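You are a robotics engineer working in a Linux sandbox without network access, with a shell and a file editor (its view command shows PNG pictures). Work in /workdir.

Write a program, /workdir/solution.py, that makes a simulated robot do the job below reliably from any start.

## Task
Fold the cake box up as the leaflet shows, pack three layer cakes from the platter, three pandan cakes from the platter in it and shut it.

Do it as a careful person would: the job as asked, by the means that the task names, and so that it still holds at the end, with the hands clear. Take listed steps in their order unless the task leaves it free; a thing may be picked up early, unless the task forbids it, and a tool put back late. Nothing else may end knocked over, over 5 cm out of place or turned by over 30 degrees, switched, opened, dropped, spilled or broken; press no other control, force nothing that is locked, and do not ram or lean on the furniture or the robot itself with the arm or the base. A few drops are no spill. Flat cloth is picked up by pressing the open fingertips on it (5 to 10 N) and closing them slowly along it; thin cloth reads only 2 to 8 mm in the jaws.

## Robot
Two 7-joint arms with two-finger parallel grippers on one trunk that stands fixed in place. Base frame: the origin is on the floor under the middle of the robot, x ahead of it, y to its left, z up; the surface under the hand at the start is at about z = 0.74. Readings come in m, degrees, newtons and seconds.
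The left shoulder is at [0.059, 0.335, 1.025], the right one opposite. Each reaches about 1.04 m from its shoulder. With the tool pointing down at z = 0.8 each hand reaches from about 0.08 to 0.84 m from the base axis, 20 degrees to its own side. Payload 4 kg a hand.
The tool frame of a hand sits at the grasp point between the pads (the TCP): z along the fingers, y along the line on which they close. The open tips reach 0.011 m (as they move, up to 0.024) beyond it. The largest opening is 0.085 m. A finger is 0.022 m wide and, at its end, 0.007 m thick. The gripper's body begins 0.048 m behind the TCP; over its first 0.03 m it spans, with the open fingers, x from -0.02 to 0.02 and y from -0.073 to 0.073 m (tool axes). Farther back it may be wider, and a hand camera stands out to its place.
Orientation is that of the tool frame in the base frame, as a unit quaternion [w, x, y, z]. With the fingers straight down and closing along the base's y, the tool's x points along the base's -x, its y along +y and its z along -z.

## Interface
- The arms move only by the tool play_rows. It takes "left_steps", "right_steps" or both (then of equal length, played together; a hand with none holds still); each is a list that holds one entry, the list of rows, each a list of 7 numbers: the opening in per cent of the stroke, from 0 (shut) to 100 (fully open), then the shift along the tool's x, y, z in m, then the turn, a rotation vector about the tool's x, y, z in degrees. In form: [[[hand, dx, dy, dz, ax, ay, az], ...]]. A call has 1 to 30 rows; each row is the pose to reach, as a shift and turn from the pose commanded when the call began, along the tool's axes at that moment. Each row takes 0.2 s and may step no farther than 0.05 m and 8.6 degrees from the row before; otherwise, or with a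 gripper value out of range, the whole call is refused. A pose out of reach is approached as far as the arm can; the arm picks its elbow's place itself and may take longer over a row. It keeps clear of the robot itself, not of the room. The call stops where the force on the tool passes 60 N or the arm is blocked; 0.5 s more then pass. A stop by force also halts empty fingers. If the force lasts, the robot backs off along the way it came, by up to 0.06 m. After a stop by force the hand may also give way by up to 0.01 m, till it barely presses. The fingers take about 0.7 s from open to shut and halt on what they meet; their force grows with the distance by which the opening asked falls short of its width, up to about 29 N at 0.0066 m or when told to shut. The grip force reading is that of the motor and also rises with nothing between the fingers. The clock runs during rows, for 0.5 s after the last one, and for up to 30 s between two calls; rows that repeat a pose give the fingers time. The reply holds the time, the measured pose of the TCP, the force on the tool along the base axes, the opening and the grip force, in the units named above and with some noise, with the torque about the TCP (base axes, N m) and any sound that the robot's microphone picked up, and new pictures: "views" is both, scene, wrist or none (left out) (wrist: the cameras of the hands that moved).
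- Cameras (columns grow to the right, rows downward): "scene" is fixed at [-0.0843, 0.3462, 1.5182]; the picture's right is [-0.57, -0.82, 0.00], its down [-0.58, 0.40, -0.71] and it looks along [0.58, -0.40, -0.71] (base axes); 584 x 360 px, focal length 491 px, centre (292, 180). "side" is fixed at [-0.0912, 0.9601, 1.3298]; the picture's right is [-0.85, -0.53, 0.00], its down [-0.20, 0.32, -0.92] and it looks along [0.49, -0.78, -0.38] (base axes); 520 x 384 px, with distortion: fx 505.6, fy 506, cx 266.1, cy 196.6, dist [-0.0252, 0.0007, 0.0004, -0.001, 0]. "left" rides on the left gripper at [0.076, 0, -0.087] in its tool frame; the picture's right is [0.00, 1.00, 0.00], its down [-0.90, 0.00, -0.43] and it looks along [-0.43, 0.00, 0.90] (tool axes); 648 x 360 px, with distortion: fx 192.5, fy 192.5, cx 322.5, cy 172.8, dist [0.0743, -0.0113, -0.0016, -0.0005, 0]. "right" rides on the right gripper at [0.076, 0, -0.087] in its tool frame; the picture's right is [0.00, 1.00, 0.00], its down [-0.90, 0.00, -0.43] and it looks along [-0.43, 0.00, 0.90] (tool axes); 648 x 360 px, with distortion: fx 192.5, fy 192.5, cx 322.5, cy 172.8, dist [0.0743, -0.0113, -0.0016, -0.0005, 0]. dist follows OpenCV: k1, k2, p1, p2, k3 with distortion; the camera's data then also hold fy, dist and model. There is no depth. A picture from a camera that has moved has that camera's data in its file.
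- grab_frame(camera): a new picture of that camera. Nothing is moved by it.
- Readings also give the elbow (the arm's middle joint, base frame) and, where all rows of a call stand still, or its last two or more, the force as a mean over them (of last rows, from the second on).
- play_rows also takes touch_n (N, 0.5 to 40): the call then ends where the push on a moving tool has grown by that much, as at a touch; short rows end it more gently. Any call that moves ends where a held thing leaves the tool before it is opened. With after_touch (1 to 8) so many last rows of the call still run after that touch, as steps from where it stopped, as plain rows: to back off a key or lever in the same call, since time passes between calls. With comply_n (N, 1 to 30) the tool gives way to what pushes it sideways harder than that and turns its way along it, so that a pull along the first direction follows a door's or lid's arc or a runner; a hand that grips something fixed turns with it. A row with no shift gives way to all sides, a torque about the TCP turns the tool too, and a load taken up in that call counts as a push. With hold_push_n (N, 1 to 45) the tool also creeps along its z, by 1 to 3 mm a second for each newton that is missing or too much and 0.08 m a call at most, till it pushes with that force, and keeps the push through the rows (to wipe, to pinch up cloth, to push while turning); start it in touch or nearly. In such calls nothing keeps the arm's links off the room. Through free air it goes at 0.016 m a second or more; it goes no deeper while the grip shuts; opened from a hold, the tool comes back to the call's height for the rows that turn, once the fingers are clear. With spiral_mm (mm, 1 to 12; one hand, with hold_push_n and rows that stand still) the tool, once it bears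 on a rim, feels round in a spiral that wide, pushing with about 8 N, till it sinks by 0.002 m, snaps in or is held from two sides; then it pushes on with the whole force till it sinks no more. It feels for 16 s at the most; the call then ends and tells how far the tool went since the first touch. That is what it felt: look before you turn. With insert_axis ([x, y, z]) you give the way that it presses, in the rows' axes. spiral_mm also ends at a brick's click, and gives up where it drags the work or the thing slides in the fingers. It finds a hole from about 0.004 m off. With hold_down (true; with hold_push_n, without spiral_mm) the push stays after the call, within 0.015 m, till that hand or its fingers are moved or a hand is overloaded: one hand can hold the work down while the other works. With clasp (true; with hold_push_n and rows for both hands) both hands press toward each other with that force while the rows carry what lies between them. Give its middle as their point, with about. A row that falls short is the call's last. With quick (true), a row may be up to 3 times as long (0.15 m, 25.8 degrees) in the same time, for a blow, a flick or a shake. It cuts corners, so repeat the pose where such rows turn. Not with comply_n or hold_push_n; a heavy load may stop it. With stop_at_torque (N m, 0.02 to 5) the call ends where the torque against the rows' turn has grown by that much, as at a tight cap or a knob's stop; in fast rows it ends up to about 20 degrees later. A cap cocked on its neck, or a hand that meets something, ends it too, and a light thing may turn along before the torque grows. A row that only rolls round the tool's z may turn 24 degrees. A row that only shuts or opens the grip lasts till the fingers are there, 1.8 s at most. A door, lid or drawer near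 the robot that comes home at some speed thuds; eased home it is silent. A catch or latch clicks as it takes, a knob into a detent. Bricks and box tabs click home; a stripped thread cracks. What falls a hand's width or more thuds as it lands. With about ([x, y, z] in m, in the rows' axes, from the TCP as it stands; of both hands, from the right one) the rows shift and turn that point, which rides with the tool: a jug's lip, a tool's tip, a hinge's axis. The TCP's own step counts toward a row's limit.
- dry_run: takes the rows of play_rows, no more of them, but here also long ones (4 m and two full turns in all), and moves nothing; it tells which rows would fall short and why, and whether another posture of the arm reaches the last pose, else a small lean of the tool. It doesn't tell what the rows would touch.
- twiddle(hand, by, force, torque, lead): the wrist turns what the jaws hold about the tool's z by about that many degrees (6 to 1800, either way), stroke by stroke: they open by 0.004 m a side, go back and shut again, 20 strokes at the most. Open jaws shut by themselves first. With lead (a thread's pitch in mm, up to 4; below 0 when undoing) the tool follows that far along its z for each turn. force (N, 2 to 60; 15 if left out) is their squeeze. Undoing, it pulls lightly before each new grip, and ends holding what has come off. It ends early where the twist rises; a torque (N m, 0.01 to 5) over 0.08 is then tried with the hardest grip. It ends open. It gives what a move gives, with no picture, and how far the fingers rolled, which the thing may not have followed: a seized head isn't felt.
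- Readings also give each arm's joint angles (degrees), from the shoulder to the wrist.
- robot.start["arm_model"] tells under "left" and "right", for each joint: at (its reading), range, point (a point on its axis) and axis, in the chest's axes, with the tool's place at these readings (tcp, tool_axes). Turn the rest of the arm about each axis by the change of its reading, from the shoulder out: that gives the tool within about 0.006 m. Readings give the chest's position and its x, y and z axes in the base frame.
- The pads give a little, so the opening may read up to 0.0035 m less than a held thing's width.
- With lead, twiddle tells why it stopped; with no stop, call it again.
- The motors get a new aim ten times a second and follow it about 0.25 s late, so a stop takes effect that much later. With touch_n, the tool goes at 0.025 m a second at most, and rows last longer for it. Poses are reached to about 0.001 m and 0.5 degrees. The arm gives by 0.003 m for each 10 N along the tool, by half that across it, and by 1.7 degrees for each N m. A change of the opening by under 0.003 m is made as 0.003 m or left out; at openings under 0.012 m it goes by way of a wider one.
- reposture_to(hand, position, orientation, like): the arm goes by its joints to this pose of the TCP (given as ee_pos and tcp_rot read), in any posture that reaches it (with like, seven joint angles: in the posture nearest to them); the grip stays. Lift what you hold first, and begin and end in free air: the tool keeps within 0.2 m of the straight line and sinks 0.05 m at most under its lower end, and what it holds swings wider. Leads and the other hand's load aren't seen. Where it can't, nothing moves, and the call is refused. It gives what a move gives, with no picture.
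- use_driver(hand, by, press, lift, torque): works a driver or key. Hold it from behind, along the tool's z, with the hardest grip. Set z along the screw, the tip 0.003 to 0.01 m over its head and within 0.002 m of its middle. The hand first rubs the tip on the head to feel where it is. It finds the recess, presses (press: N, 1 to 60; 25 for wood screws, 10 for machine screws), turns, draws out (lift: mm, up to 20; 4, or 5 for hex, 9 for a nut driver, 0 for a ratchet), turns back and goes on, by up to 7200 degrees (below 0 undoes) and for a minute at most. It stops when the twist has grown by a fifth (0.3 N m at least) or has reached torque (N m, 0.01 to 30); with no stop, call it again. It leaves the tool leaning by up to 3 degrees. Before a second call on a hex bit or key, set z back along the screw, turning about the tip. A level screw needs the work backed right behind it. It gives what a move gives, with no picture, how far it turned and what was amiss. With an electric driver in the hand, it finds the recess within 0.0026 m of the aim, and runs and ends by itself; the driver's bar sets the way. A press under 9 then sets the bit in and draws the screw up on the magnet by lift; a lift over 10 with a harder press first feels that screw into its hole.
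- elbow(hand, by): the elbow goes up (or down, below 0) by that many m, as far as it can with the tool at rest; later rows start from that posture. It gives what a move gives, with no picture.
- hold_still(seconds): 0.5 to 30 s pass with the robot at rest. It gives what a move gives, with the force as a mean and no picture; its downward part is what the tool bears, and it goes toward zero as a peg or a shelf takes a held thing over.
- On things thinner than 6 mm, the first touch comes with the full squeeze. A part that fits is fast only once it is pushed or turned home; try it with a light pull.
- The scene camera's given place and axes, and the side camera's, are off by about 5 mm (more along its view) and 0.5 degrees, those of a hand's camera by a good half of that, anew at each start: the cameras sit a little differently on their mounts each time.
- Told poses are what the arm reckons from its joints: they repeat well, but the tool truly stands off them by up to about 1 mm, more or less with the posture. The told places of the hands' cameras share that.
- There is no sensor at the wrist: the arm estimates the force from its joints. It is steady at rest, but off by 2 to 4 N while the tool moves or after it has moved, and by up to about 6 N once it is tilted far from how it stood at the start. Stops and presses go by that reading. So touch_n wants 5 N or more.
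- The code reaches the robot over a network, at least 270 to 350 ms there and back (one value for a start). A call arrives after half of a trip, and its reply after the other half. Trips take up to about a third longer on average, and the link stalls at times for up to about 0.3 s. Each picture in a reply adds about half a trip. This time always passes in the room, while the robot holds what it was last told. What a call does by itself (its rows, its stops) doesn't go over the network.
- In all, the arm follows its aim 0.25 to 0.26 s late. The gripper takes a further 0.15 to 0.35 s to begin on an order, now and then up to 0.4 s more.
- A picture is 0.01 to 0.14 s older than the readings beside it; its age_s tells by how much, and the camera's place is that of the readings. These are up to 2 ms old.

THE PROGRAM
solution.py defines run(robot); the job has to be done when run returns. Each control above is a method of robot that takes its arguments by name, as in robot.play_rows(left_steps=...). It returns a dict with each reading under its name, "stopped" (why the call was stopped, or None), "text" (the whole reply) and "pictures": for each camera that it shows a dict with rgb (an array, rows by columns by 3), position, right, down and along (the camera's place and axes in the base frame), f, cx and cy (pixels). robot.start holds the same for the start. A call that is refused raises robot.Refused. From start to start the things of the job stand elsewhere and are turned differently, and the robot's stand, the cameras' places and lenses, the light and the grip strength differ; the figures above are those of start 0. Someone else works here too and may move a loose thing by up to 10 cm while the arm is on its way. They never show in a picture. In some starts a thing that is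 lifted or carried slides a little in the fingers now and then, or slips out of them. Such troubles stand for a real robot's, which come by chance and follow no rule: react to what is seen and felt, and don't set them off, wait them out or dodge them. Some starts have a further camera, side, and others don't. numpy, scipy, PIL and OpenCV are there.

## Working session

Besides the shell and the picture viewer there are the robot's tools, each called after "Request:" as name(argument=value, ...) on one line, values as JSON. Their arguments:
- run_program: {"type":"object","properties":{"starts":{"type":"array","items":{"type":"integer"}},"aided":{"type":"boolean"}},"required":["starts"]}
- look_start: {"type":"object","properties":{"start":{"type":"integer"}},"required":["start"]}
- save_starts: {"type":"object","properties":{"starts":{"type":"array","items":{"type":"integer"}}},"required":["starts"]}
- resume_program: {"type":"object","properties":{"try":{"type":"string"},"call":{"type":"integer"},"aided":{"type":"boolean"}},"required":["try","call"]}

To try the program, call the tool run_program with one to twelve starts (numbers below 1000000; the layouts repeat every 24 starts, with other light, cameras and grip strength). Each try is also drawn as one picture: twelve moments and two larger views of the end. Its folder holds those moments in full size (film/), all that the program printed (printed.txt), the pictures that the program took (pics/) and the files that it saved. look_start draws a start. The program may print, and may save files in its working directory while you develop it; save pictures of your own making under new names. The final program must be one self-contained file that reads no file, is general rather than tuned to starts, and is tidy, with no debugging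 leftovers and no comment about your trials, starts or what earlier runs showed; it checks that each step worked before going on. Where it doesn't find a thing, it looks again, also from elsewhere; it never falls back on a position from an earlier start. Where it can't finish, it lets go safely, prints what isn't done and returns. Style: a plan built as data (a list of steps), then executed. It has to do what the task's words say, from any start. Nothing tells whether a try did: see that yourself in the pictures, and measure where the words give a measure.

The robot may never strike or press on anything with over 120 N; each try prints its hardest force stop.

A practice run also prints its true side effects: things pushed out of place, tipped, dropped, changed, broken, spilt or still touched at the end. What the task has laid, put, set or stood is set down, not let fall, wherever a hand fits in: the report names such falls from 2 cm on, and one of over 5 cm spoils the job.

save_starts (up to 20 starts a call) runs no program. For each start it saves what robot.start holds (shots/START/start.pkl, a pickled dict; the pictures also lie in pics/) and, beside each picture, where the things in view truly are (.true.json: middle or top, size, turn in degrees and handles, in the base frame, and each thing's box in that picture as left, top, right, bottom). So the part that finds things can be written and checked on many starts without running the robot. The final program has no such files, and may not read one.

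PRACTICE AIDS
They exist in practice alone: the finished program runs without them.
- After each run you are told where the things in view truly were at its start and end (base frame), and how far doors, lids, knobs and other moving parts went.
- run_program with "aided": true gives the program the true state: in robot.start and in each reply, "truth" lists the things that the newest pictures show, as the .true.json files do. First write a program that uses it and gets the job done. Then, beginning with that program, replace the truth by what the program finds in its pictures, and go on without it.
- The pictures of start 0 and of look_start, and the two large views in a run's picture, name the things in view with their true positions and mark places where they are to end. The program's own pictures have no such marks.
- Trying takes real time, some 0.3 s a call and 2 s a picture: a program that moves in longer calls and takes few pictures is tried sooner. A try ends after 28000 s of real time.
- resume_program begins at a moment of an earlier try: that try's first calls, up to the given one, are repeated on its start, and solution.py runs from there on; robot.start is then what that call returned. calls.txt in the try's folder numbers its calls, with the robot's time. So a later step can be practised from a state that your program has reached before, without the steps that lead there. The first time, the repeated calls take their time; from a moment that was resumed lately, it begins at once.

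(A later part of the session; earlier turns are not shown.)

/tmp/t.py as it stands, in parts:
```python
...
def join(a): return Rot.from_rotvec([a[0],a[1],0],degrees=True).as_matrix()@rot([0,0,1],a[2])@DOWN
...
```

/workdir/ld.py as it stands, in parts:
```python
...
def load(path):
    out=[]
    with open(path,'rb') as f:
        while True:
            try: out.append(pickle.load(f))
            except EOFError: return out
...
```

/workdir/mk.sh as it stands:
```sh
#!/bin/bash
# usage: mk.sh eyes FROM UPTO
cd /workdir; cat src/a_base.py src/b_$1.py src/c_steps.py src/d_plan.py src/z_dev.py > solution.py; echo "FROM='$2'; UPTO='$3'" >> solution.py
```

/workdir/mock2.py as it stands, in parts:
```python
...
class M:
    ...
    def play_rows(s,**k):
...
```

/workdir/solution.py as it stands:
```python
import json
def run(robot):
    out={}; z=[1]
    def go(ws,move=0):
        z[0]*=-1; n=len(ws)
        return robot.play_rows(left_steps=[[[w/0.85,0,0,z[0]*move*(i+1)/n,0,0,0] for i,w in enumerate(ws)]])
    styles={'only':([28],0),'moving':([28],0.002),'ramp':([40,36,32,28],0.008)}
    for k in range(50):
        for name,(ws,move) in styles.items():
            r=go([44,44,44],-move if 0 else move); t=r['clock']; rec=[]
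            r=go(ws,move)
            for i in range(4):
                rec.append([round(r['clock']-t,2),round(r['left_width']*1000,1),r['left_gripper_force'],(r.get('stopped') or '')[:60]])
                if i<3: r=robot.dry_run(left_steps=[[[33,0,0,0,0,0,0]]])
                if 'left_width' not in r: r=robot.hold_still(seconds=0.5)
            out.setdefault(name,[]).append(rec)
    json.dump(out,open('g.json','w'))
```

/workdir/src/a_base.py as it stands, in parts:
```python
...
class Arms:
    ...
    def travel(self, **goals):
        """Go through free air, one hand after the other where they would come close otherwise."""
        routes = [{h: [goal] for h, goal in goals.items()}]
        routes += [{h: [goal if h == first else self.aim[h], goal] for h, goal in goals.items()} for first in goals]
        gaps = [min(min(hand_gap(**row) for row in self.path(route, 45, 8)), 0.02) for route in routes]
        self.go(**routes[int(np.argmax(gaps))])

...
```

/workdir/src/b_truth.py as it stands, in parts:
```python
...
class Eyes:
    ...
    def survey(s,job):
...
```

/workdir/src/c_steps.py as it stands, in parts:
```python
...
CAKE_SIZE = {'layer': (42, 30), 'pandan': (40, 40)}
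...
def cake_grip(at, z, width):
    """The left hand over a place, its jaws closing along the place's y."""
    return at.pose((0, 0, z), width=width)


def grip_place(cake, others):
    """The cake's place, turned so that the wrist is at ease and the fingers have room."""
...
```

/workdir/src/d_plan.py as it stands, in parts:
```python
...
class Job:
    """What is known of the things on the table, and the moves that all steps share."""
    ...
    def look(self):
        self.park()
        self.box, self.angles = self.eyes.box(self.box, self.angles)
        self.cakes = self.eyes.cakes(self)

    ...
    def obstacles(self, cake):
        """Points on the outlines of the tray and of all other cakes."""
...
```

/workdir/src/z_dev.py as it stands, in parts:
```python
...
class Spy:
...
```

```bash
cd /workdir; cat /tmp/g2.py; python3 - <<'E'
import json,glob,pickle,numpy as np
for R in ['runs/059_start4','runs/059_start1']:
    L=[]
    f=open(R+'/log.pkl','rb')
    while True:
        try: L.append(pickle.load(f))
        except EOFError: break
    print(R,len(L))
    for k,d,v in json.load(open(R+'/g.json')):
        W={'layer':30,'pandan':39.4}[k]
        print(k,d,' '.join(f"{'*' if r[5] else ''}e{r[0]:+.1f}/s{r[3]-(W-d-r[0]):+.1f}/g{r[4]:.1f}" for r in v))
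E
```

```text
import json,glob,sys,numpy as np
for R in sorted(glob.glob(f'runs/{sys.argv[1]}_*')):
    print(R)
    for k,v in json.load(open(R+'/g.json')).items():
        print(' ',k,'t0',np.percentile([r[0][0] for r in v],[0,25,50,75,100]).round(2),'typ',[r[:3] for r in v[0]])
        odd=[r for r in v if any(s[1]<26.8 or s[3] for s in r) or r[1][1]>29.3]
        print('    odd',len(odd),'of',len(v))
        for r in odd[:5]: print('      ',' '.join(f'{s[0]}:{s[1]}/{s[2]}'+('!' if s[3] else '') for s in r))
runs/059_start4 168
layer 1.8 e-0.5/s+0.4/g0.9 e+0.1/s+0.4/g1.9 e+0.4/s+0.1/g2.1 e+0.1/s+0.4/g2.0 e+0.4/s+0.1/g1.3 e+0.1/s+0.4/g1.3 e+0.4/s-0.2/g2.4 *e+0.4/s+0.1/g0.5 e+0.1/s-0.2/g1.6 e+0.1/s+0.4/g1.3 e+0.4/s-0.2/g1.0 e+0.7/s+0.4/g1.7 e+0.1/s+0.4/g1.3 e+0.1/s+0.4/g0.8 e+0.4/s+0.1/g0.4 e-0.5/s+0.1/g0.0 e-0.5/s+0.1/g0.0 e-0.5/s+0.1/g0.1 e-0.5/s+0.1/g0.0 e-0.5/s+0.1/g0.0 e-0.5/s+0.1/g0.1 e-0.5/s+0.1/g0.1 e-0.5/s+0.1/g0.1 e-0.5/s+0.1/g0.1
layer 2.4 e-0.5/s+0.4/g1.6 e+0.4/s+0.7/g1.8 e+0.1/s-0.2/g3.5 e+0.1/s+0.1/g2.7 e+0.4/s+0.1/g3.9 e+0.1/s+0.1/g2.4 e+0.4/s+0.4/g3.0 e+0.4/s+0.7/g2.8 e+0.1/s-0.2/g3.7 e+0.1/s+0.4/g1.7 e-0.5/s+0.4/g1.6 e+0.4/s+0.7/g1.8 e+0.1/s-0.2/g2.9 e+0.1/s-0.2/g3.4 e+0.1/s+0.4/g2.1 e-0.5/s+0.4/g1.6 e+0.1/s+0.4/g1.9 e-0.5/s+0.4/g0.8 e+0.4/s+0.1/g3.5 e-0.5/s+0.4/g1.8 *e+0.4/s+0.4/g0.9 e+0.4/s+0.4/g0.1 e+0.4/s+0.4/g0.0 e+0.4/s+0.4/g0.0
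layer 3.0 e+0.4/s+1.0/g2.9 e+0.4/s+0.7/g3.0 e+0.1/s-0.2/g3.4 e+0.4/s+1.0/g3.0 e+0.4/s+1.0/g2.7 e+0.1/s+0.4/g3.6 e+0.1/s+0.7/g2.1 e+0.4/s+1.0/g3.0 e+0.4/s+0.7/g3.3 e+0.1/s-0.2/g3.7 e-0.5/s-0.8/g3.6 e-0.5/s+0.1/g3.0 e+0.4/s+0.7/g2.5 e+0.1/s-0.2/g3.8 e-0.5/s+0.1/g3.0 e+0.4/s+0.7/g3.8 e+0.1/s-0.2/g3.2 e+0.4/s+1.0/g2.3 e+0.4/s+0.7/g3.0 e+0.1/s-0.2/g3.6 e+0.4/s+1.0/g2.7 e+0.4/s+1.0/g2.9 e+0.1/s-0.2/g3.5 *e+0.7/s+1.0/g0.9
pandan 1.8 *e+0.0/s+0.8/g1.1 *e+0.0/s+0.8/g0.8 e+0.0/s+0.5/g1.7 e+0.3/s-0.1/g2.2 *e+0.3/s+1.1/g0.9 e+0.0/s+0.8/g0.5 *e+0.0/s+0.8/g0.3 *e+0.0/s+0.8/g1.3 e+0.0/s+0.5/g1.1 *e+0.3/s+1.1/g1.0 *e+0.0/s+0.8/g1.5 *e+0.0/s+0.8/g1.1 e+0.3/s+0.8/g0.9 *e+0.3/s+1.1/g1.1 *e+0.0/s+0.8/g0.7 *e+0.0/s+0.8/g0.3 e+0.0/s+0.8/g0.3 e+0.0/s+0.8/g0.3 *e+0.0/s+0.8/g1.1 e+0.3/s+0.8/g1.0 *e+0.3/s+1.1/g0.9 e+0.0/s+0.8/g0.5 *e+0.0/s+0.8/g0.6 e+0.0/s+0.8/g0.9
pandan 2.4 e+2.4/s+1.7/g5.1 e+2.4/s+1.7/g2.1 e+1.2/s+2.3/g1.6 e+0.9/s-0.1/g1.1 e+0.0/s+0.2/g0.5 e+0.0/s+0.2/g0.3 e+0.3/s+0.5/g0.1 e+0.3/s-0.4/g0.2 e+0.3/s-0.4/g0.4 e+0.3/s+0.2/g0.8 e-0.3/s+0.8/g0.8 e+0.0/s+0.2/g1.9 e+0.3/s-1.6/g2.0 e+0.0/s+0.5/g1.0 e+0.3/s-0.4/g0.2 e+0.3/s+0.2/g0.4 e+0.9/s+1.1/g0.5 e+0.0/s+0.2/g1.2 e+0.3/s+0.2/g2.1 e+0.0/s+0.5/g1.9 e+0.3/s+0.2/g1.0 e+0.9/s-1.3/g0.0 e-0.3/s+0.8/g0.9 e+0.0/s+0.5/g1.7
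pandan 3.0 e+0.3/s-0.1/g3.6 e+0.3/s+0.2/g2.9 e+0.0/s-0.1/g3.6 *e+0.9/s+0.8/g1.4 e+0.0/s+0.5/g0.9 e+0.3/s-0.1/g2.5 *e+0.3/s+0.2/g1.4 e+0.0/s+0.5/g1.5 *e+0.3/s+0.8/g0.6 e+0.3/s+0.8/g1.6 *e+0.3/s+1.1/g0.2 e+0.0/s+0.8/g1.0 e+0.0/s+0.5/g1.6 e+0.3/s-0.1/g2.2 e+0.3/s-0.1/g2.1 e+0.3/s-0.1/g2.1 e+0.3/s-0.1/g2.2 e+0.3/s-0.1/g2.0 *e+0.3/s+0.2/g1.4 e+0.0/s+0.5/g0.8 e+0.3/s+1.1/g0.3 e+0.0/s+0.8/g0.6 e+0.0/s+0.5/g0.9 *e+0.3/s+1.1/g0.6
runs/059_start1 168
layer 1.8 e+0.1/s+0.3/g1.9 e+0.4/s-0.5/g3.5 e+0.1/s+0.3/g1.9 e+0.1/s+0.3/g1.6 e+0.4/s+0.3/g1.8 e+0.1/s+0.3/g1.1 e+0.4/s-0.5/g3.1 e-0.5/s+0.6/g1.5 e+0.1/s+0.3/g0.9 e+0.4/s+0.3/g1.6 e+0.1/s+0.3/g1.5 *e+0.1/s+0.0/g0.2 e+0.1/s+0.0/g0.0 e+0.1/s+0.0/g0.0 e+0.1/s+0.0/g0.2 e+0.1/s+0.0/g0.0 e+0.1/s+0.0/g0.1 e+0.1/s+0.0/g0.1 e+0.1/s+0.0/g0.0 e+0.1/s+0.0/g0.1 e+0.1/s+0.0/g0.1 e+0.1/s+0.0/g0.1 e+0.1/s+0.0/g0.0 e+0.1/s+0.0/g0.0
layer 2.4 e+0.1/s+0.6/g1.9 e-0.5/s-0.8/g2.5 e+0.1/s-0.8/g3.4 e-0.5/s+0.3/g1.7 e+0.1/s-0.2/g2.8 e+0.1/s+0.6/g2.4 e+0.7/s+0.6/g2.2 e+0.4/s+0.1/g3.5 e-0.5/s+0.3/g0.7 e+0.1/s+0.6/g1.7 e+0.7/s+0.6/g2.2 e+0.4/s-0.5/g4.0 e+0.4/s-0.5/g3.3 e-0.5/s-0.8/g3.3 e+0.1/s-0.2/g2.4 e+0.1/s+0.6/g2.2 e+0.7/s+0.6/g2.4 e+0.4/s-0.5/g3.3 e-0.5/s+0.3/g1.9 e+0.1/s+0.6/g2.0 e+0.7/s+0.6/g2.7 e+0.4/s-0.5/g3.6 e+0.7/s+0.6/g2.7 e+0.4/s+0.1/g3.2
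layer 3.0 e+0.1/s-0.2/g4.4 e+0.4/s+0.7/g2.5 e+0.1/s-0.5/g4.0 e+0.1/s-0.2/g3.7 e-0.5/s-0.8/g3.9 e+0.4/s+0.9/g2.4 e+0.1/s-0.2/g4.0 e+0.4/s+0.7/g2.7 *e+0.1/s+0.4/g0.1 e+0.4/s+0.1/g0.9 e+0.4/s+0.1/g0.2 e-0.5/s+0.0/g0.1 e-0.5/s+0.0/g0.1 e-0.5/s+0.0/g0.0 e-0.5/s+0.0/g0.0 e-0.5/s+0.0/g0.1 e-0.5/s+0.0/g0.0 e-0.5/s+0.0/g0.1 e-0.5/s+0.0/g0.1 e-0.5/s+0.0/g0.1 e-0.5/s+0.0/g0.2 e-0.5/s+0.0/g0.1 e-0.5/s+0.0/g0.1 e-0.5/s+0.0/g0.0
pandan 1.8 e-0.4/s+0.3/g0.7 e-0.1/s-0.9/g2.6 e+0.5/s+0.0/g2.4 e+0.8/s+0.9/g2.2 e-0.1/s-0.6/g2.0 e-0.4/s+0.3/g0.8 e-0.1/s-0.0/g2.0 e-0.1/s-0.6/g2.6 e+0.5/s+0.0/g2.9 e+0.5/s+0.0/g2.5 e-0.4/s+0.3/g0.8 e-0.1/s-0.6/g1.7 e+0.8/s+0.9/g2.0 *e-0.1/s+0.6/g1.0 e-0.1/s-0.9/g2.9 e+0.5/s-0.3/g2.3 e+0.5/s-0.3/g2.0 e-0.1/s-0.9/g2.4 e+0.5/s-0.6/g2.6 e-0.1/s-0.9/g1.9 e+0.5/s-0.3/g2.2 e-0.1/s-0.9/g1.9 e+0.5/s-0.6/g2.4 e-0.1/s-0.9/g1.9
pandan 2.4 e+0.5/s+0.6/g1.9 e-0.1/s+0.6/g1.4 e+0.5/s+0.6/g2.8 e-0.4/s+0.6/g1.1 e+0.5/s-0.5/g2.0 e+0.8/s+0.3/g2.4 e-0.1/s+0.6/g0.8 e-0.1/s+0.6/g0.9 e+0.5/s+0.6/g1.4 e-0.4/s-0.9/g2.3 e-0.1/s+0.6/g1.1 e+0.5/s+0.6/g1.3 e-0.4/s-0.9/g2.0 e-0.1/s+0.6/g1.0 e+0.5/s+0.6/g1.3 e-0.4/s-0.9/g2.2 e-0.1/s+0.6/g1.1 e+0.5/s+0.6/g1.4 e+0.5/s+0.0/g1.9 e-0.4/s-0.9/g1.7 e-0.1/s+0.6/g1.1 e-0.1/s-0.6/g2.0 e-0.4/s-0.9/g1.9 e-0.1/s+0.6/g1.2
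pandan 3.0 e+0.5/s+0.6/g0.4 e+0.5/s+0.6/g0.3 e+0.5/s+0.1/g0.8 e-0.4/s+0.0/g0.5 e-0.4/s+0.0/g0.2 e-0.1/s+0.3/g0.1 e-0.1/s+0.3/g0.1 e-0.1/s+0.3/g0.1 e-0.1/s+0.3/g0.1 e-0.1/s+0.3/g0.2 e-0.1/s+0.3/g0.1 e-0.1/s+0.3/g0.0 e-0.1/s+0.3/g0.2 e-0.1/s+0.3/g0.1 e-0.1/s+0.3/g0.1 e-0.1/s+0.3/g0.1 e-0.1/s+0.3/g0.0 e-0.1/s+0.3/g0.1 e-0.1/s+0.3/g0.1 e-0.1/s+0.3/g0.0 e-0.1/s+0.3/g0.2 e-0.1/s+0.3/g0.0 e-0.1/s+0.3/g0.1 e-0.1/s+0.3/g0.0
```

```bash
cd /workdir; tail -22 runs/058_start1/solution.py | cut -c1-220 | tail -16; python3 - <<'E'
import json,glob,pickle,numpy as np
for R in ['runs/060_start1','runs/060_start3']:
    for k,v in json.load(open(R+'/g.json')).items():
        print(R,k,' '.join(f'{r[-1][1]-28:+.1f}' for r in v))
for R in ['runs/058_start1']:
    d=json.load(open(R+'/g.json'))
    for k,v in (d.items() if isinstance(d,dict) else enumerate(d)): print(k,str(v)[:900])
E
```

```text
import json
def run(robot):
    def go(*ws,dz=0): return robot.play_rows(left_steps=[[[w/0.85,0,0,dz,0,0,0] for w in ws]])
    out={}
    styles={'one row':[[26]],'three same':[[26]*3],'steps':[[33,29.5,26]],'calls 5':[[31],[26]],'calls 3.5':[[29.5],[26]],'six same':[[26]*6]}
    for k in range(14):
        for name,calls in styles.items():
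            r=go(44,44); t=r['clock']; rec=[r['left_width']*1000]
            for c in calls:
                r=go(*c); rec+=[r['left_width']*1000,r['left_gripper_force'],r['clock']-t]; t=r['clock']
            r=robot.hold_still(seconds=0.5); rec+=[r['left_width']*1000]
            out.setdefault(name,[]).append([round(v,1) for v in rec])
    json.dump(out,open('g.json','w'))
runs/060_start1 only +0.4 +0.1 +0.4 +0.1 -0.5 +0.4 -0.5 -0.5 -0.5 -0.5 +0.1 -0.5 -0.5 +0.4 +0.1 +0.4 +0.1 +0.4 +0.1 +0.4 +0.4 +0.4 +0.1 +0.4 +0.4 -0.5 +0.4 +0.4 -0.5 -0.5 -0.5 -0.5 +0.1 +0.4 +0.1 -0.5 +0.1 +0.1 +0.4 +0.1 +0.4 +0.1 +0.1 +0.1 -0.5 +0.4 +0.1 +0.1 -0.5 +0.4
runs/060_start1 moving +0.4 +0.1 +0.4 +0.1 -0.5 +0.4 -0.5 -0.5 -0.5 -0.5 +0.1 -0.5 +0.1 +0.4 +0.1 +0.4 +0.1 +0.4 +0.1 +0.4 +0.4 +0.4 +0.1 +0.4 +0.4 -0.5 +0.4 +0.4 -0.5 -0.5 -0.5 -0.5 +0.1 +0.4 +0.1 -0.5 +0.1 +0.1 +0.4 +0.1 +0.4 +0.4 +0.1 +0.1 -0.5 +0.4 +0.1 +0.1 -0.5 +0.4
runs/060_start1 ramp +0.1 +0.4 +0.1 -0.5 +0.4 -0.5 -0.5 -0.5 -0.5 +0.1 -0.5 -0.5 +0.4 +0.1 +0.4 +0.1 +0.4 +0.1 +0.4 +0.4 +0.4 +0.1 +0.4 +0.4 -0.5 +0.4 +0.4 -0.5 -0.5 -0.5 -0.5 +0.1 +0.4 +0.1 -0.5 +0.1 +0.1 +0.4 +0.1 +0.4 +0.1 +0.1 +0.1 -0.5 +0.4 +0.1 +0.1 -0.5 +0.4 +0.1
runs/060_start3 only -0.1 -0.1 -0.1 -0.5 -0.1 -0.5 -0.1 -0.5 +0.3 +0.3 -0.1 -0.1 -0.5 -0.5 +0.3 -0.1 -0.1 -0.5 +0.3 +0.3 +0.3 -0.5 +0.3 -0.1 -0.1 +0.3 -0.1 -0.5 -0.1 -0.5 -0.5 -0.5 -0.1 +0.3 -0.1 -0.5 +0.3 +0.3 -0.1 -0.5 +0.3 -0.1 -0.5 -0.5 -0.1 +0.3 -0.1 -0.5 -0.5 +0.3
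runs/060_start3 moving -0.1 -0.1 -0.1 -0.5 -0.1 -0.5 -0.1 -0.5 +0.3 +0.3 -0.1 -0.1 -0.5 -0.5 +0.3 -0.1 -0.1 -0.5 +0.3 +0.3 +0.3 -0.5 +0.3 -0.1 -0.1 +0.3 -0.1 -0.5 -0.1 -0.5 -0.5 -0.5 -0.1 +0.3 -0.1 -0.5 +0.3 +0.3 -0.1 -0.5 +0.3 -0.1 -0.5 -0.5 -0.1 +0.3 -0.1 -0.5 -0.5 +0.3
runs/060_start3 ramp -0.1 -0.1 -0.5 -0.1 -0.5 -0.1 -0.5 +0.3 +0.3 -0.1 -0.1 -0.5 -0.5 +0.3 -0.1 -0.1 -0.5 +0.3 +0.3 +0.3 -0.5 +0.3 +0.3 -0.1 +0.3 -0.1 -0.5 -0.1 -0.5 -0.5 -0.5 -0.1 +0.3 -0.1 -0.5 +0.3 +0.3 -0.1 -0.5 +0.3 -0.1 -0.5 -0.5 -0.1 +0.3 -0.1 -0.5 -0.5 +0.3 +0.3
one row [[44.4, 26.4, 0.1, 1.7, 26.4], [44.4, 26.4, 0.0, 1.6, 26.4], [44.1, 26.1, 0.1, 1.5, 26.1], [44.1, 26.1, 0.1, 1.6, 26.1], [44.1, 26.1, 0.1, 1.9, 26.1], [44.1, 26.1, 0.0, 1.6, 26.1], [43.5, 25.5, 0.1, 1.4, 25.5], [43.5, 25.5, 0.1, 1.5, 25.5], [44.4, 25.5, 0.0, 1.6, 25.5], [44.4, 26.4, 0.2, 1.5, 26.4], [44.4, 26.4, 0.1, 1.5, 26.4], [44.1, 26.1, 0.1, 1.4, 26.1], [44.1, 26.1, 0.0, 1.4, 26.1], [43.5, 25.5, 0.1, 1.4, 25.5]]
three same [[44.4, 26.4, 0.0, 2.1, 26.4], [44.4, 26.4, 0.0, 1.9, 26.4], [44.1, 26.1, 0.0, 1.8, 26.1], [44.1, 26.1, 0.0, 1.9, 26.1], [44.1, 26.1, 0.0, 1.9, 26.1], [44.1, 26.1, 0.0, 1.8, 26.1], [43.5, 25.5, 0.1, 1.9, 25.5], [43.5, 25.5, 0.1, 1.8, 25.5], [44.4, 25.5, 0.0, 1.9, 25.5], [44.4, 26.4, 0.1, 1.9, 26.4], [44.4, 26.4, 0.1, 1.9, 26.4], [44.1, 26.1, 0.0, 2.0, 26.1], [44.1, 26.1, 0.0, 1.8, 26.1], [43.5, 25.5, 0.1, 2.0, 25.5]]
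steps [[44.4, 26.4, 0.0, 2.0, 26.4], [44.4, 26.1, 0.0, 1.8, 26.1], [44.1, 26.1, 0.2, 1.8, 26.1], [44.1, 26.1, 0.0, 1.9, 26.1], [44.1, 26.1, 0.0, 1.8, 26.1], [44.1, 25.5, 0.1, 1.9, 25.5], [43.5, 25.5, 0.1, 1.8, 25.5], [43.5, 25.5, 0.1, 1.9, 25.5], [44.4, 26.4, 0.0, 1.9, 26.4], [44.4, 26.4, 0.0, 1.8, 26.4], [44.4, 26.1, 0.0, 1.8, 26.1], [44.1, 26.1, 0.0, 1.8, 26.1], [44.1, 25.5, 0.1, 1.8, 25.5], [43.5, 26.1, 0.2, 1.8, 26.1]]
calls 5 [[44.4, 31.3, 0.0, 1.6, 26.4, 0.0, 1.4, 26.4], [44.1, 31.3, 0.1, 1.5, 26.1, 0.0, 1.4, 26.1], [44.1, 30.7, 0.1, 1.5, 26.1, 0.1, 1.4, 26.1], [44.1, 30.7, 0.1, 1.4, 26.1, 0.1, 1.4, 26.1], [44.1, 30.7, 0.0, 1.6, 26.1, 0.0, 1.5, 26.1], [43.5, 30.7, 0.0, 1.4, 25.5, 0.1, 1.3, 25.5], [43.5, 30.7, 0.1, 1.4, 25.5, 0.1, 1.5, 25.5], [44.7, 30.7, 0.0, 1.4, 25.5, 0.0, 1.3, 25.5], [44.4, 31.6, 0.0, 1.5, 26.4, 0.1, 1.2, 26.4], [44.4, 31.3, 0.2, 1.5, 26.4, 0.2, 1.5, 26.4], [44.1, 31.3, 0.0, 1.5, 26.1, 0.1, 1.5, 26.1], [44.1, 30.7, 0.1, 1.5, 26.1, 0.1, 1.2, 26.1], [43.5, 30.7, 0.0, 1.5, 25.5, 0.1, 1.4, 25.5], [44.1, 30.7, 0.0, 1.4, 26.1, 0.0, 1.4, 26.1]]
calls 3.5 [[44.4, 29.3, 0.1, 1.3, 26.4, 0.0, 1.6, 26.4], [44.1, 29.3, 0.0, 1.4, 26.1, 0.1, 1.6, 26.1], [44.1, 29.9, 0.2, 1.5, 26.1, 0.0, 1.5, 26.1], [44.1, 29.9, 0.1, 1.5, 26.1, 0.0, 1.5, 26.1], [44.1, 29.9, 0.0, 1.4, 26.1, 0.1, 1.6, 26.1], [43.5, 29.6, 0.0, 1.5, 25.5, 0.1, 1.6, 25.5], [43.5, 29.6, 0.1, 1.4, 25.5, 0.0, 1.6, 25.5], [44.4, 29.6, 0.1, 1.5, 25.5, 0.0, 1.6, 25.5], [44.4, 29.6, 0.1, 1.6, 26.4, 0.0, 1.6, 26.4], [44.4, 29.3, 0.0, 1.6, 26.4, 0.0, 1.6, 26.4], [44.1, 29.3, 0.0, 1.5, 26.1, 0.0, 1.5, 26.1], [44.1, 29.9, 0.1, 1.6, 26.1, 0.0, 1.6, 26.1], [43.5, 29.6, 0.0, 1.6, 25.5, 0.0, 1.6, 25.5], [44.1, 29.9, 0.0, 1.6, 26.1, 0.0, 1.6, 26.1]]
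six same [[44.4, 26.4, 0.0, 2.7, 26.4], [44.1, 26.1, 0.0, 2.5, 26.1], [44.1, 26.1, 0.1, 2.4, 26.1], [44.1, 26.1, 0.1, 2.4, 26.1], [44.1, 26.1, 0.0, 2.4, 26.1], [43.5, 25.5, 0.1, 2.5, 25.5], [43.5, 25.5, 0.0, 2.4, 25.5], [44.4, 25.5, 0.0, 2.5, 25.5], [44.4, 26.4, 0.0, 2.6, 26.4], [44.4, 26.4, 0.1, 2.4, 26.4], [44.1, 26.1, 0.0, 2.4, 26.1], [44.1, 26.1, 0.1, 2.4, 26.1], [43.5, 25.5, 0.1, 2.6, 25.5], [44.1, 26.1, 0.1, 2.6, 26.1]]
```

```bash
cd /workdir; ./mk.sh truth "" ""; cat >> solution.py <<'E'
import json
def run(robot):
    global SPY
    SPY=Spy(robot); job=Job(SPY); job.eyes.survey(job); job.look(); arms=job.arms; out=[]
    def play(*rows): 
        r=robot.play_rows(left_steps=[[[w/0.85,0,0,z/1000,0,0,0] for w,z in rows]]); return r
    for kind in('layer','pandan'):
        for cake,d in zip([c for c in job.cakes if c.kind==kind],(-0.15,0.05,0.25)):
            width=CAKE_SIZE[kind][1]; a0={'layer':27.5,'pandan':37}[kind]; rec=[]; W=width+14
            at=grip_place(cake,job.obstacles(cake))
            arms.travel(left=cake_grip(at,100,W)); P=cake_grip(at,13,width-3)._replace(width=W)
            arms.go(step=20,left=P); t=0
            for k in range(22):
                r=play((W,0),(W,-15),(W,-30),(W,-30),(a0,-30)); r0=r['left_width']*1000; a=r0+d
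                r=play((W,0),(W,15),(W,30),(W,30)); t=r['clock']; e=r['left_width']*1000-W
                r=play((a,0))
                rec.append([round(v,2) for v in (r0-a0,e,r['left_width']*1000-a,r['left_gripper_force'],r['clock']-t,bool(r['stopped']))])
                if r['stopped']: robot.hold_still(seconds=0.5)
            play((W,0)); arms.go(left=cake_grip(at,100,W)); out.append([kind,d,rec])
    json.dump(out,open('g.json','w'))
E
cat > /tmp/g3.py <<'E'
import json,glob,sys
for R in sorted(glob.glob(f'runs/{sys.argv[1]}_*')):
    print(R)
    for k,d,v in json.load(open(R+'/g.json')):
        print(k,d,' '.join(f"{'*' if r[5] or r[4]>2.0 else ''}{r[0]:+.1f}/{r[2]:+.1f}/{r[3]:.1f}" for r in v))
E
```

```text
(no output)
```

Request:
run_program(starts=[1,3,4,21], aided=true)

```text
start 1: the program ran to its end; ended at 924 s after 432 calls; force stops 0; side effects: none; picture: runs/061_start1/film.png
truly, at the start (base frame, m): cake box middle [0.479, -0.254, 0.741], turned -178.0 degrees; layer cake middle [0.533, -0.017, 0.755], turned 88.0 degrees; cake box inside top [0.479, -0.256, 0.743], turned -178.0 degrees; layer cake middle [0.603, -0.014, 0.755], turned 97.0 degrees; layer cake middle [0.463, -0.021, 0.755], turned 95.0 degrees; pandan cake middle [0.599, 0.056, 0.755], turned 93.0 degrees; pandan cake middle [0.46, 0.049, 0.755], turned -167.0 degrees; pandan cake middle [0.529, 0.053, 0.755], turned 143.0 degrees; cake box back wall middle [0.483, -0.355, 0.741], turned to -0.0 degrees (shut 90.0, open 0.0); cake box left back ear middle [0.599, -0.35, 0.741], turned to 0.0 degrees (shut 90.0, open 0.0); cake box left side middle [0.595, -0.249, 0.741], turned to 0.0 degrees (shut 90.0, open 0.0); cake box lid middle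 [0.487, -0.451, 0.741], turned to 0.0 degrees (shut 90.0, open 0.0); cake box left lid wing middle [0.593, -0.45, 0.741], turned to 0.0 degrees (shut 90.0, open 0.0); cake box right back ear middle [0.367, -0.359, 0.741], turned to 0.0 degrees (shut 90.0, open 0.0); cake box front wall middle [0.475, -0.153, 0.741], turned to -0.0 degrees (shut 90.0, open 0.0); cake box left front ear middle [0.591, -0.147, 0.741], turned to -0.0 degrees (shut 90.0, open 0.0)
truly, at the end (base frame, m): cake box middle [0.479, -0.254, 0.741], turned -178.0 degrees; layer cake middle [0.533, -0.018, 0.755], turned 88.0 degrees; cake box inside top [0.479, -0.256, 0.743], turned -178.0 degrees; layer cake middle [0.604, -0.014, 0.755], turned 97.0 degrees; layer cake middle [0.464, -0.021, 0.755], turned 95.0 degrees; pandan cake middle [0.6, 0.056, 0.755], turned 94.0 degrees; pandan cake middle [0.46, 0.049, 0.755], turned -170.0 degrees; pandan cake middle [0.529, 0.052, 0.755], turned 145.0 degrees; platter middle [0.531, 0.017, 0.746], turned 93.0 degrees; cake box inner wall middle [0.472, -0.097, 0.741], turned to -0.0 degrees (shut 90.0, open 0.0); cake box wall top middle [0.474, -0.125, 0.741], turned to -0.0 degrees (shut 90.0, open 0.0); cake box left front ear middle [0.591, -0.147, 0.741], turned to -0.0 degrees (shut 90.0, open 0.0); cake box front wall middle [0.475, -0.153, 0.741], turned to -0.0 degrees (shut 90.0, open 0.0); cake box lid middle [0.487, -0.451, 0.741], turned to 0.0 degrees (shut 90.0, open 0.0); cake box left lid wing middle [0.593, -0.45, 0.741], turned to 0.0 degrees (shut 90.0, open 0.0); cake box back wall middle [0.483, -0.355, 0.741], turned to -0.0 degrees (shut 90.0, open 0.0)
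truly, parts that move: cake box back wall turns from 90 (shut) to 0 (open) degrees: -0 at the start, -0 to -0 on the way, -0 at the end; cake box left back ear turns from 90 (shut) to 0 (open) degrees: 0 at the start, 0 to 0 on the way, 0 at the end; cake box left side turns from 90 (shut) to 0 (open) degrees: 0 at the start, 0 to 0 on the way, 0 at the end; cake box lid turns from 90 (shut) to 0 (open) degrees: 0 at the start, 0 to 0 on the way, 0 at the end; cake box left lid wing turns from 90 (shut) to 0 (open) degrees: 0 at the start, 0 to 0 on the way, 0 at the end; cake box right back ear turns from 90 (shut) to 0 (open) degrees: 0 at the start, 0 to 0 on the way, 0 at the end; cake box front wall turns from 90 (shut) to 0 (open) degrees: -0 at the start, -0 to -0 on the way, -0 at the end; cake box left front ear turns from 90 (shut) to 0 (open) degrees: -0 at the start, -0 to -0 on the way, -0 at the end

start 3: the program ran to its end; ended at 928 s after 434 calls; force stops 0; side effects: layer cake broken; picture: runs/061_start3/film.png
truly, at the start (base frame, m): cake box middle [0.48, -0.103, 0.741], turned -162.0 degrees; layer cake middle [0.37, 0.205, 0.755], turned -21.0 degrees; cake box inside top [0.48, -0.104, 0.743], turned -162.0 degrees; layer cake middle [0.399, 0.269, 0.755], turned -30.0 degrees; layer cake middle [0.429, 0.332, 0.755], turned -23.0 degrees; pandan cake middle [0.492, 0.303, 0.755], turned 75.0 degrees; pandan cake middle [0.463, 0.239, 0.755], turned 25.0 degrees; pandan cake middle [0.433, 0.176, 0.755], turned -25.0 degrees; green napkin middle [0.638, 0.441, 0.755], its own corners [[0.609, 0.42, 0.741], [0.583, 0.45, 0.77], [0.576, 0.501, 0.743], [0.734, 0.367, 0.741]], 29% lying open; cake box right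 front ear middle [0.337, -0.042, 0.741], turned to -0.0 degrees (shut 90.0, open 0.0); cake box front wall middle [0.448, -0.007, 0.741], turned to -0.0 degrees (shut 90.0, open 0.0); cake box wall top middle [0.439, 0.02, 0.741], turned to -0.0 degrees (shut 90.0, open 0.0); cake box inner wall middle [0.43, 0.046, 0.741], turned to -0.0 degrees (shut 90.0, open 0.0); cake box right side middle [0.369, -0.139, 0.741], turned to 0.0 degrees (shut 90.0, open 0.0); platter middle [0.43, 0.255, 0.746], turned -25.0 degrees; cake box left front ear middle [0.558, 0.031, 0.741], turned to -0.0 degrees (shut 90.0, open 0.0)
truly, at the end (base frame, m): cake box middle [0.48, -0.103, 0.741], turned -162.0 degrees; layer cake middle [0.37, 0.205, 0.755], turned -21.0 degrees; cake box inside top [0.48, -0.104, 0.743], turned -162.0 degrees; layer cake middle [0.399, 0.269, 0.755], turned -30.0 degrees; layer cake middle [0.429, 0.332, 0.755], turned -23.0 degrees; pandan cake middle [0.492, 0.302, 0.755], turned 77.0 degrees; pandan cake middle [0.463, 0.239, 0.755], turned 30.0 degrees; pandan cake middle [0.425, 0.205, 0.755], turned -27.0 degrees; platter middle [0.43, 0.255, 0.746], turned -25.0 degrees; cake box inner wall middle [0.43, 0.046, 0.741], turned to -0.0 degrees (shut 90.0, open 0.0); cake box wall top middle [0.439, 0.02, 0.741], turned to -0.0 degrees (shut 90.0, open 0.0); cake box front wall middle [0.448, -0.007, 0.741], turned to -0.0 degrees (shut 90.0, open 0.0); cake box left front ear middle [0.558, 0.031, 0.741], turned to -0.0 degrees (shut 90.0, open 0.0); cake box lid middle [0.541, -0.29, 0.741], turned to 0.0 degrees (shut 90.0, open 0.0); cake box right front ear middle [0.337, -0.042, 0.741], turned to -0.0 degrees (shut 90.0, open 0.0);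 cake box left lid wing middle [0.643, -0.26, 0.741], turned to 0.0 degrees (shut 90.0, open 0.0)
truly, parts that move: cake box right front ear turns from 90 (shut) to 0 (open) degrees: -0 at the start, -0 to -0 on the way, -0 at the end; cake box front wall turns from 90 (shut) to 0 (open) degrees: -0 at the start, -0 to -0 on the way, -0 at the end; cake box wall top turns from 90 (shut) to 0 (open) degrees: -0 at the start, -0 to -0 on the way, -0 at the end; cake box inner wall turns from 90 (shut) to 0 (open) degrees: -0 at the start, -0 to -0 on the way, -0 at the end; cake box right side turns from 90 (shut) to 0 (open) degrees: 0 at the start, 0 to 0 on the way, 0 at the end; cake box left front ear turns from 90 (shut) to 0 (open) degrees: -0 at the start, -0 to -0 on the way, -0 at the end; cake box right back ear turns from 90 (shut) to 0 (open) degrees: 0 at the start, 0 to 0 on the way, 0 at the end; cake box back wall turns from 90 (shut) to 0 (open) degrees: -0 at the start, -0 to -0 on the way, -0 at the end

start 4: the program ran to its end; ended at 932 s after 439 calls; force stops 0; side effects: none; picture: runs/061_start4/film.png
truly, at the start (base frame, m): cake box middle [0.507, -0.235, 0.741], turned 159.0 degrees; layer cake middle [0.403, 0.145, 0.755], turned 117.0 degrees; cake box inside top [0.506, -0.237, 0.743], turned 159.0 degrees; layer cake middle [0.53, 0.204, 0.755], turned 119.0 degrees; layer cake middle [0.466, 0.175, 0.755], turned 110.0 degrees; pandan cake middle [0.501, 0.267, 0.755], turned 115.0 degrees; pandan cake middle [0.437, 0.238, 0.755], turned 165.0 degrees; pandan cake middle [0.373, 0.209, 0.755], turned -145.0 degrees; cake box wall top middle [0.552, -0.114, 0.741], turned to -0.0 degrees (shut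 90.0, open 0.0); cake box inner wall middle [0.562, -0.089, 0.741], turned to -0.0 degrees (shut 90.0, open 0.0); cake box front wall middle [0.543, -0.14, 0.741], turned to -0.0 degrees (shut 90.0, open 0.0); cake box right front ear middle [0.434, -0.099, 0.741], turned to -0.0 degrees (shut 90.0, open 0.0); cake box left front ear middle [0.652, -0.18, 0.741], turned to -0.0 degrees (shut 90.0, open 0.0); cake box right side middle [0.398, -0.194, 0.741], turned to 0.0 degrees (shut 90.0, open 0.0); platter middle [0.452, 0.205, 0.746], turned 115.0 degrees; cake box left side middle [0.616, -0.276, 0.741], turned to 0.0 degrees (shut 90.0, open 0.0)
truly, at the end (base frame, m): cake box middle [0.507, -0.235, 0.741], turned 159.0 degrees; layer cake middle [0.404, 0.146, 0.755], turned 117.0 degrees; cake box inside top [0.506, -0.237, 0.743], turned 159.0 degrees; layer cake middle [0.53, 0.205, 0.755], turned 119.0 degrees; layer cake middle [0.467, 0.175, 0.755], turned 110.0 degrees; pandan cake middle [0.501, 0.267, 0.755], turned 111.0 degrees; pandan cake middle [0.438, 0.238, 0.755], turned 167.0 degrees; pandan cake middle [0.373, 0.209, 0.755], turned -150.0 degrees; platter middle [0.452, 0.205, 0.746], turned 115.0 degrees; cake box lid middle [0.438, -0.42, 0.741], turned to 0.0 degrees (shut 90.0, open 0.0); cake box left lid wing middle [0.536, -0.46, 0.741], turned to 0.0 degrees (shut 90.0, open 0.0); cake box back wall middle [0.472, -0.33, 0.741], turned to -0.0 degrees (shut 90.0, open 0.0); cake box lid flap middle [0.406, -0.506, 0.741], turned to 0.0 degrees (shut 90.0, open 0.0); cake box left back ear middle [0.58, -0.37, 0.741], turned to 0.0 degrees (shut 90.0, open 0.0); cake box right lid wing middle [0.338, -0.386, 0.741], turned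 to 0.0 degrees (shut 90.0, open 0.0); cake box right back ear middle [0.363, -0.289, 0.741], turned to 0.0 degrees (shut 90.0, open 0.0)
truly, parts that move: cake box wall top turns from 90 (shut) to 0 (open) degrees: -0 at the start, -0 to -0 on the way, -0 at the end; cake box inner wall turns from 90 (shut) to 0 (open) degrees: -0 at the start, -0 to -0 on the way, -0 at the end; cake box front wall turns from 90 (shut) to 0 (open) degrees: -0 at the start, -0 to -0 on the way, -0 at the end; cake box right front ear turns from 90 (shut) to 0 (open) degrees: -0 at the start, -0 to -0 on the way, -0 at the end; cake box left front ear turns from 90 (shut) to 0 (open) degrees: -0 at the start, -0 to -0 on the way, -0 at the end; cake box right side turns from 90 (shut) to 0 (open) degrees: 0 at the start, 0 to 0 on the way, 0 at the end; cake box left side turns from 90 (shut) to 0 (open) degrees: 0 at the start, 0 to 0 on the way, 0 at the end; cake box right back ear turns from 90 (shut) to 0 (open) degrees: 0 at the start, 0 to 0 on the way, 0 at the end

start 21: the program ran to its end; ended at 926 s after 435 calls; force stops 0; side effects: none; picture: runs/061_start21/film.png
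truly, at the start (base frame, m): cake box middle [0.519, -0.319, 0.741], turned 168.0 degrees; layer cake middle [0.54, -0.07, 0.755], turned 115.0 degrees; cake box inside top [0.519, -0.321, 0.743], turned 168.0 degrees; layer cake middle [0.604, -0.042, 0.755], turned 108.0 degrees; layer cake middle [0.669, -0.014, 0.755], turned 117.0 degrees; pandan cake middle [0.577, 0.022, 0.755], turned 163.0 degrees; pandan cake middle [0.512, -0.005, 0.755], turned -147.0 degrees; pandan cake middle [0.641, 0.05, 0.755], turned 113.0 degrees; platter middle [0.591, -0.011, 0.746], turned 113.0 degrees; cake box front wall middle [0.541, -0.22, 0.741], turned to -0.0 degrees (shut 90.0, open 0.0); cake box left side middle [0.633, -0.344, 0.741], turned to 0.0 degrees (shut 90.0, open 0.0); cake box wall top middle [0.547, -0.193, 0.741], turned to -0.0 degrees (shut 90.0, open 0.0); cake box left front ear middle [0.655, -0.244, 0.741], turned to -0.0 degrees (shut 90.0, open 0.0); cake box back wall middle [0.498, -0.418, 0.741], turned to -0.0 degrees (shut 90.0, open 0.0); cake box inner wall middle [0.553, -0.166, 0.741], turned to -0.0 degrees (shut 90.0, open 0.0); cake box right side middle [0.406, -0.294, 0.741], turned to 0.0 degrees (shut 90.0, open 0.0)
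truly, at the end (base frame, m): cake box middle [0.519, -0.319, 0.741], turned 168.0 degrees; layer cake middle [0.539, -0.069, 0.755], turned 115.0 degrees; cake box inside top [0.519, -0.321, 0.743], turned 168.0 degrees; layer cake middle [0.603, -0.042, 0.755], turned 108.0 degrees; layer cake middle [0.669, -0.015, 0.755], turned 117.0 degrees; pandan cake middle [0.577, 0.022, 0.755], turned 163.0 degrees; pandan cake middle [0.512, -0.006, 0.755], turned -143.0 degrees; pandan cake middle [0.641, 0.05, 0.755], turned 116.0 degrees; platter middle [0.591, -0.011, 0.746], turned 113.0 degrees; cake box lid middle [0.477, -0.512, 0.741], turned to 0.0 degrees (shut 90.0, open 0.0); cake box inner wall middle [0.553, -0.166, 0.741], turned to -0.0 degrees (shut 90.0, open 0.0); cake box left lid wing middle [0.58, -0.538, 0.741], turned to 0.0 degrees (shut 90.0, open 0.0); cake box back wall middle [0.498, -0.418, 0.741], turned to -0.0 degrees (shut 90.0, open 0.0); cake box lid flap middle [0.457, -0.601, 0.741], turned to 0.0 degrees (shut 90.0, open 0.0); green napkin middle [0.738, 0.291, 0.755], its own corners [[0.709, 0.27, 0.741], [0.683, 0.3, 0.77], [0.676, 0.351, 0.743], [0.834, 0.217, 0.741]], 29% lying open; cake box left back ear middle [0.611, -0.443, 0.741], turned to 0.0 degrees (shut 90.0, open 0.0)
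truly, parts that move: cake box front wall turns from 90 (shut) to 0 (open) degrees: -0 at the start, -0 to -0 on the way, -0 at the end; cake box left side turns from 90 (shut) to 0 (open) degrees: 0 at the start, 0 to 0 on the way, 0 at the end; cake box wall top turns from 90 (shut) to 0 (open) degrees: -0 at the start, -0 to -0 on the way, -0 at the end; cake box left front ear turns from 90 (shut) to 0 (open) degrees: -0 at the start, -0 to -0 on the way, -0 at the end; cake box back wall turns from 90 (shut) to 0 (open) degrees: -0 at the start, -0 to -0 on the way, -0 at the end; cake box inner wall turns from 90 (shut) to 0 (open) degrees: -0 at the start, -0 to -0 on the way, -0 at the end; cake box right side turns from 90 (shut) to 0 (open) degrees: 0 at the start, 0 to 0 on the way, 0 at the end; cake box right front ear turns from 90 (shut) to 0 (open) degrees: -0 at the start, -0 to -0 on the way, -0 at the end
```

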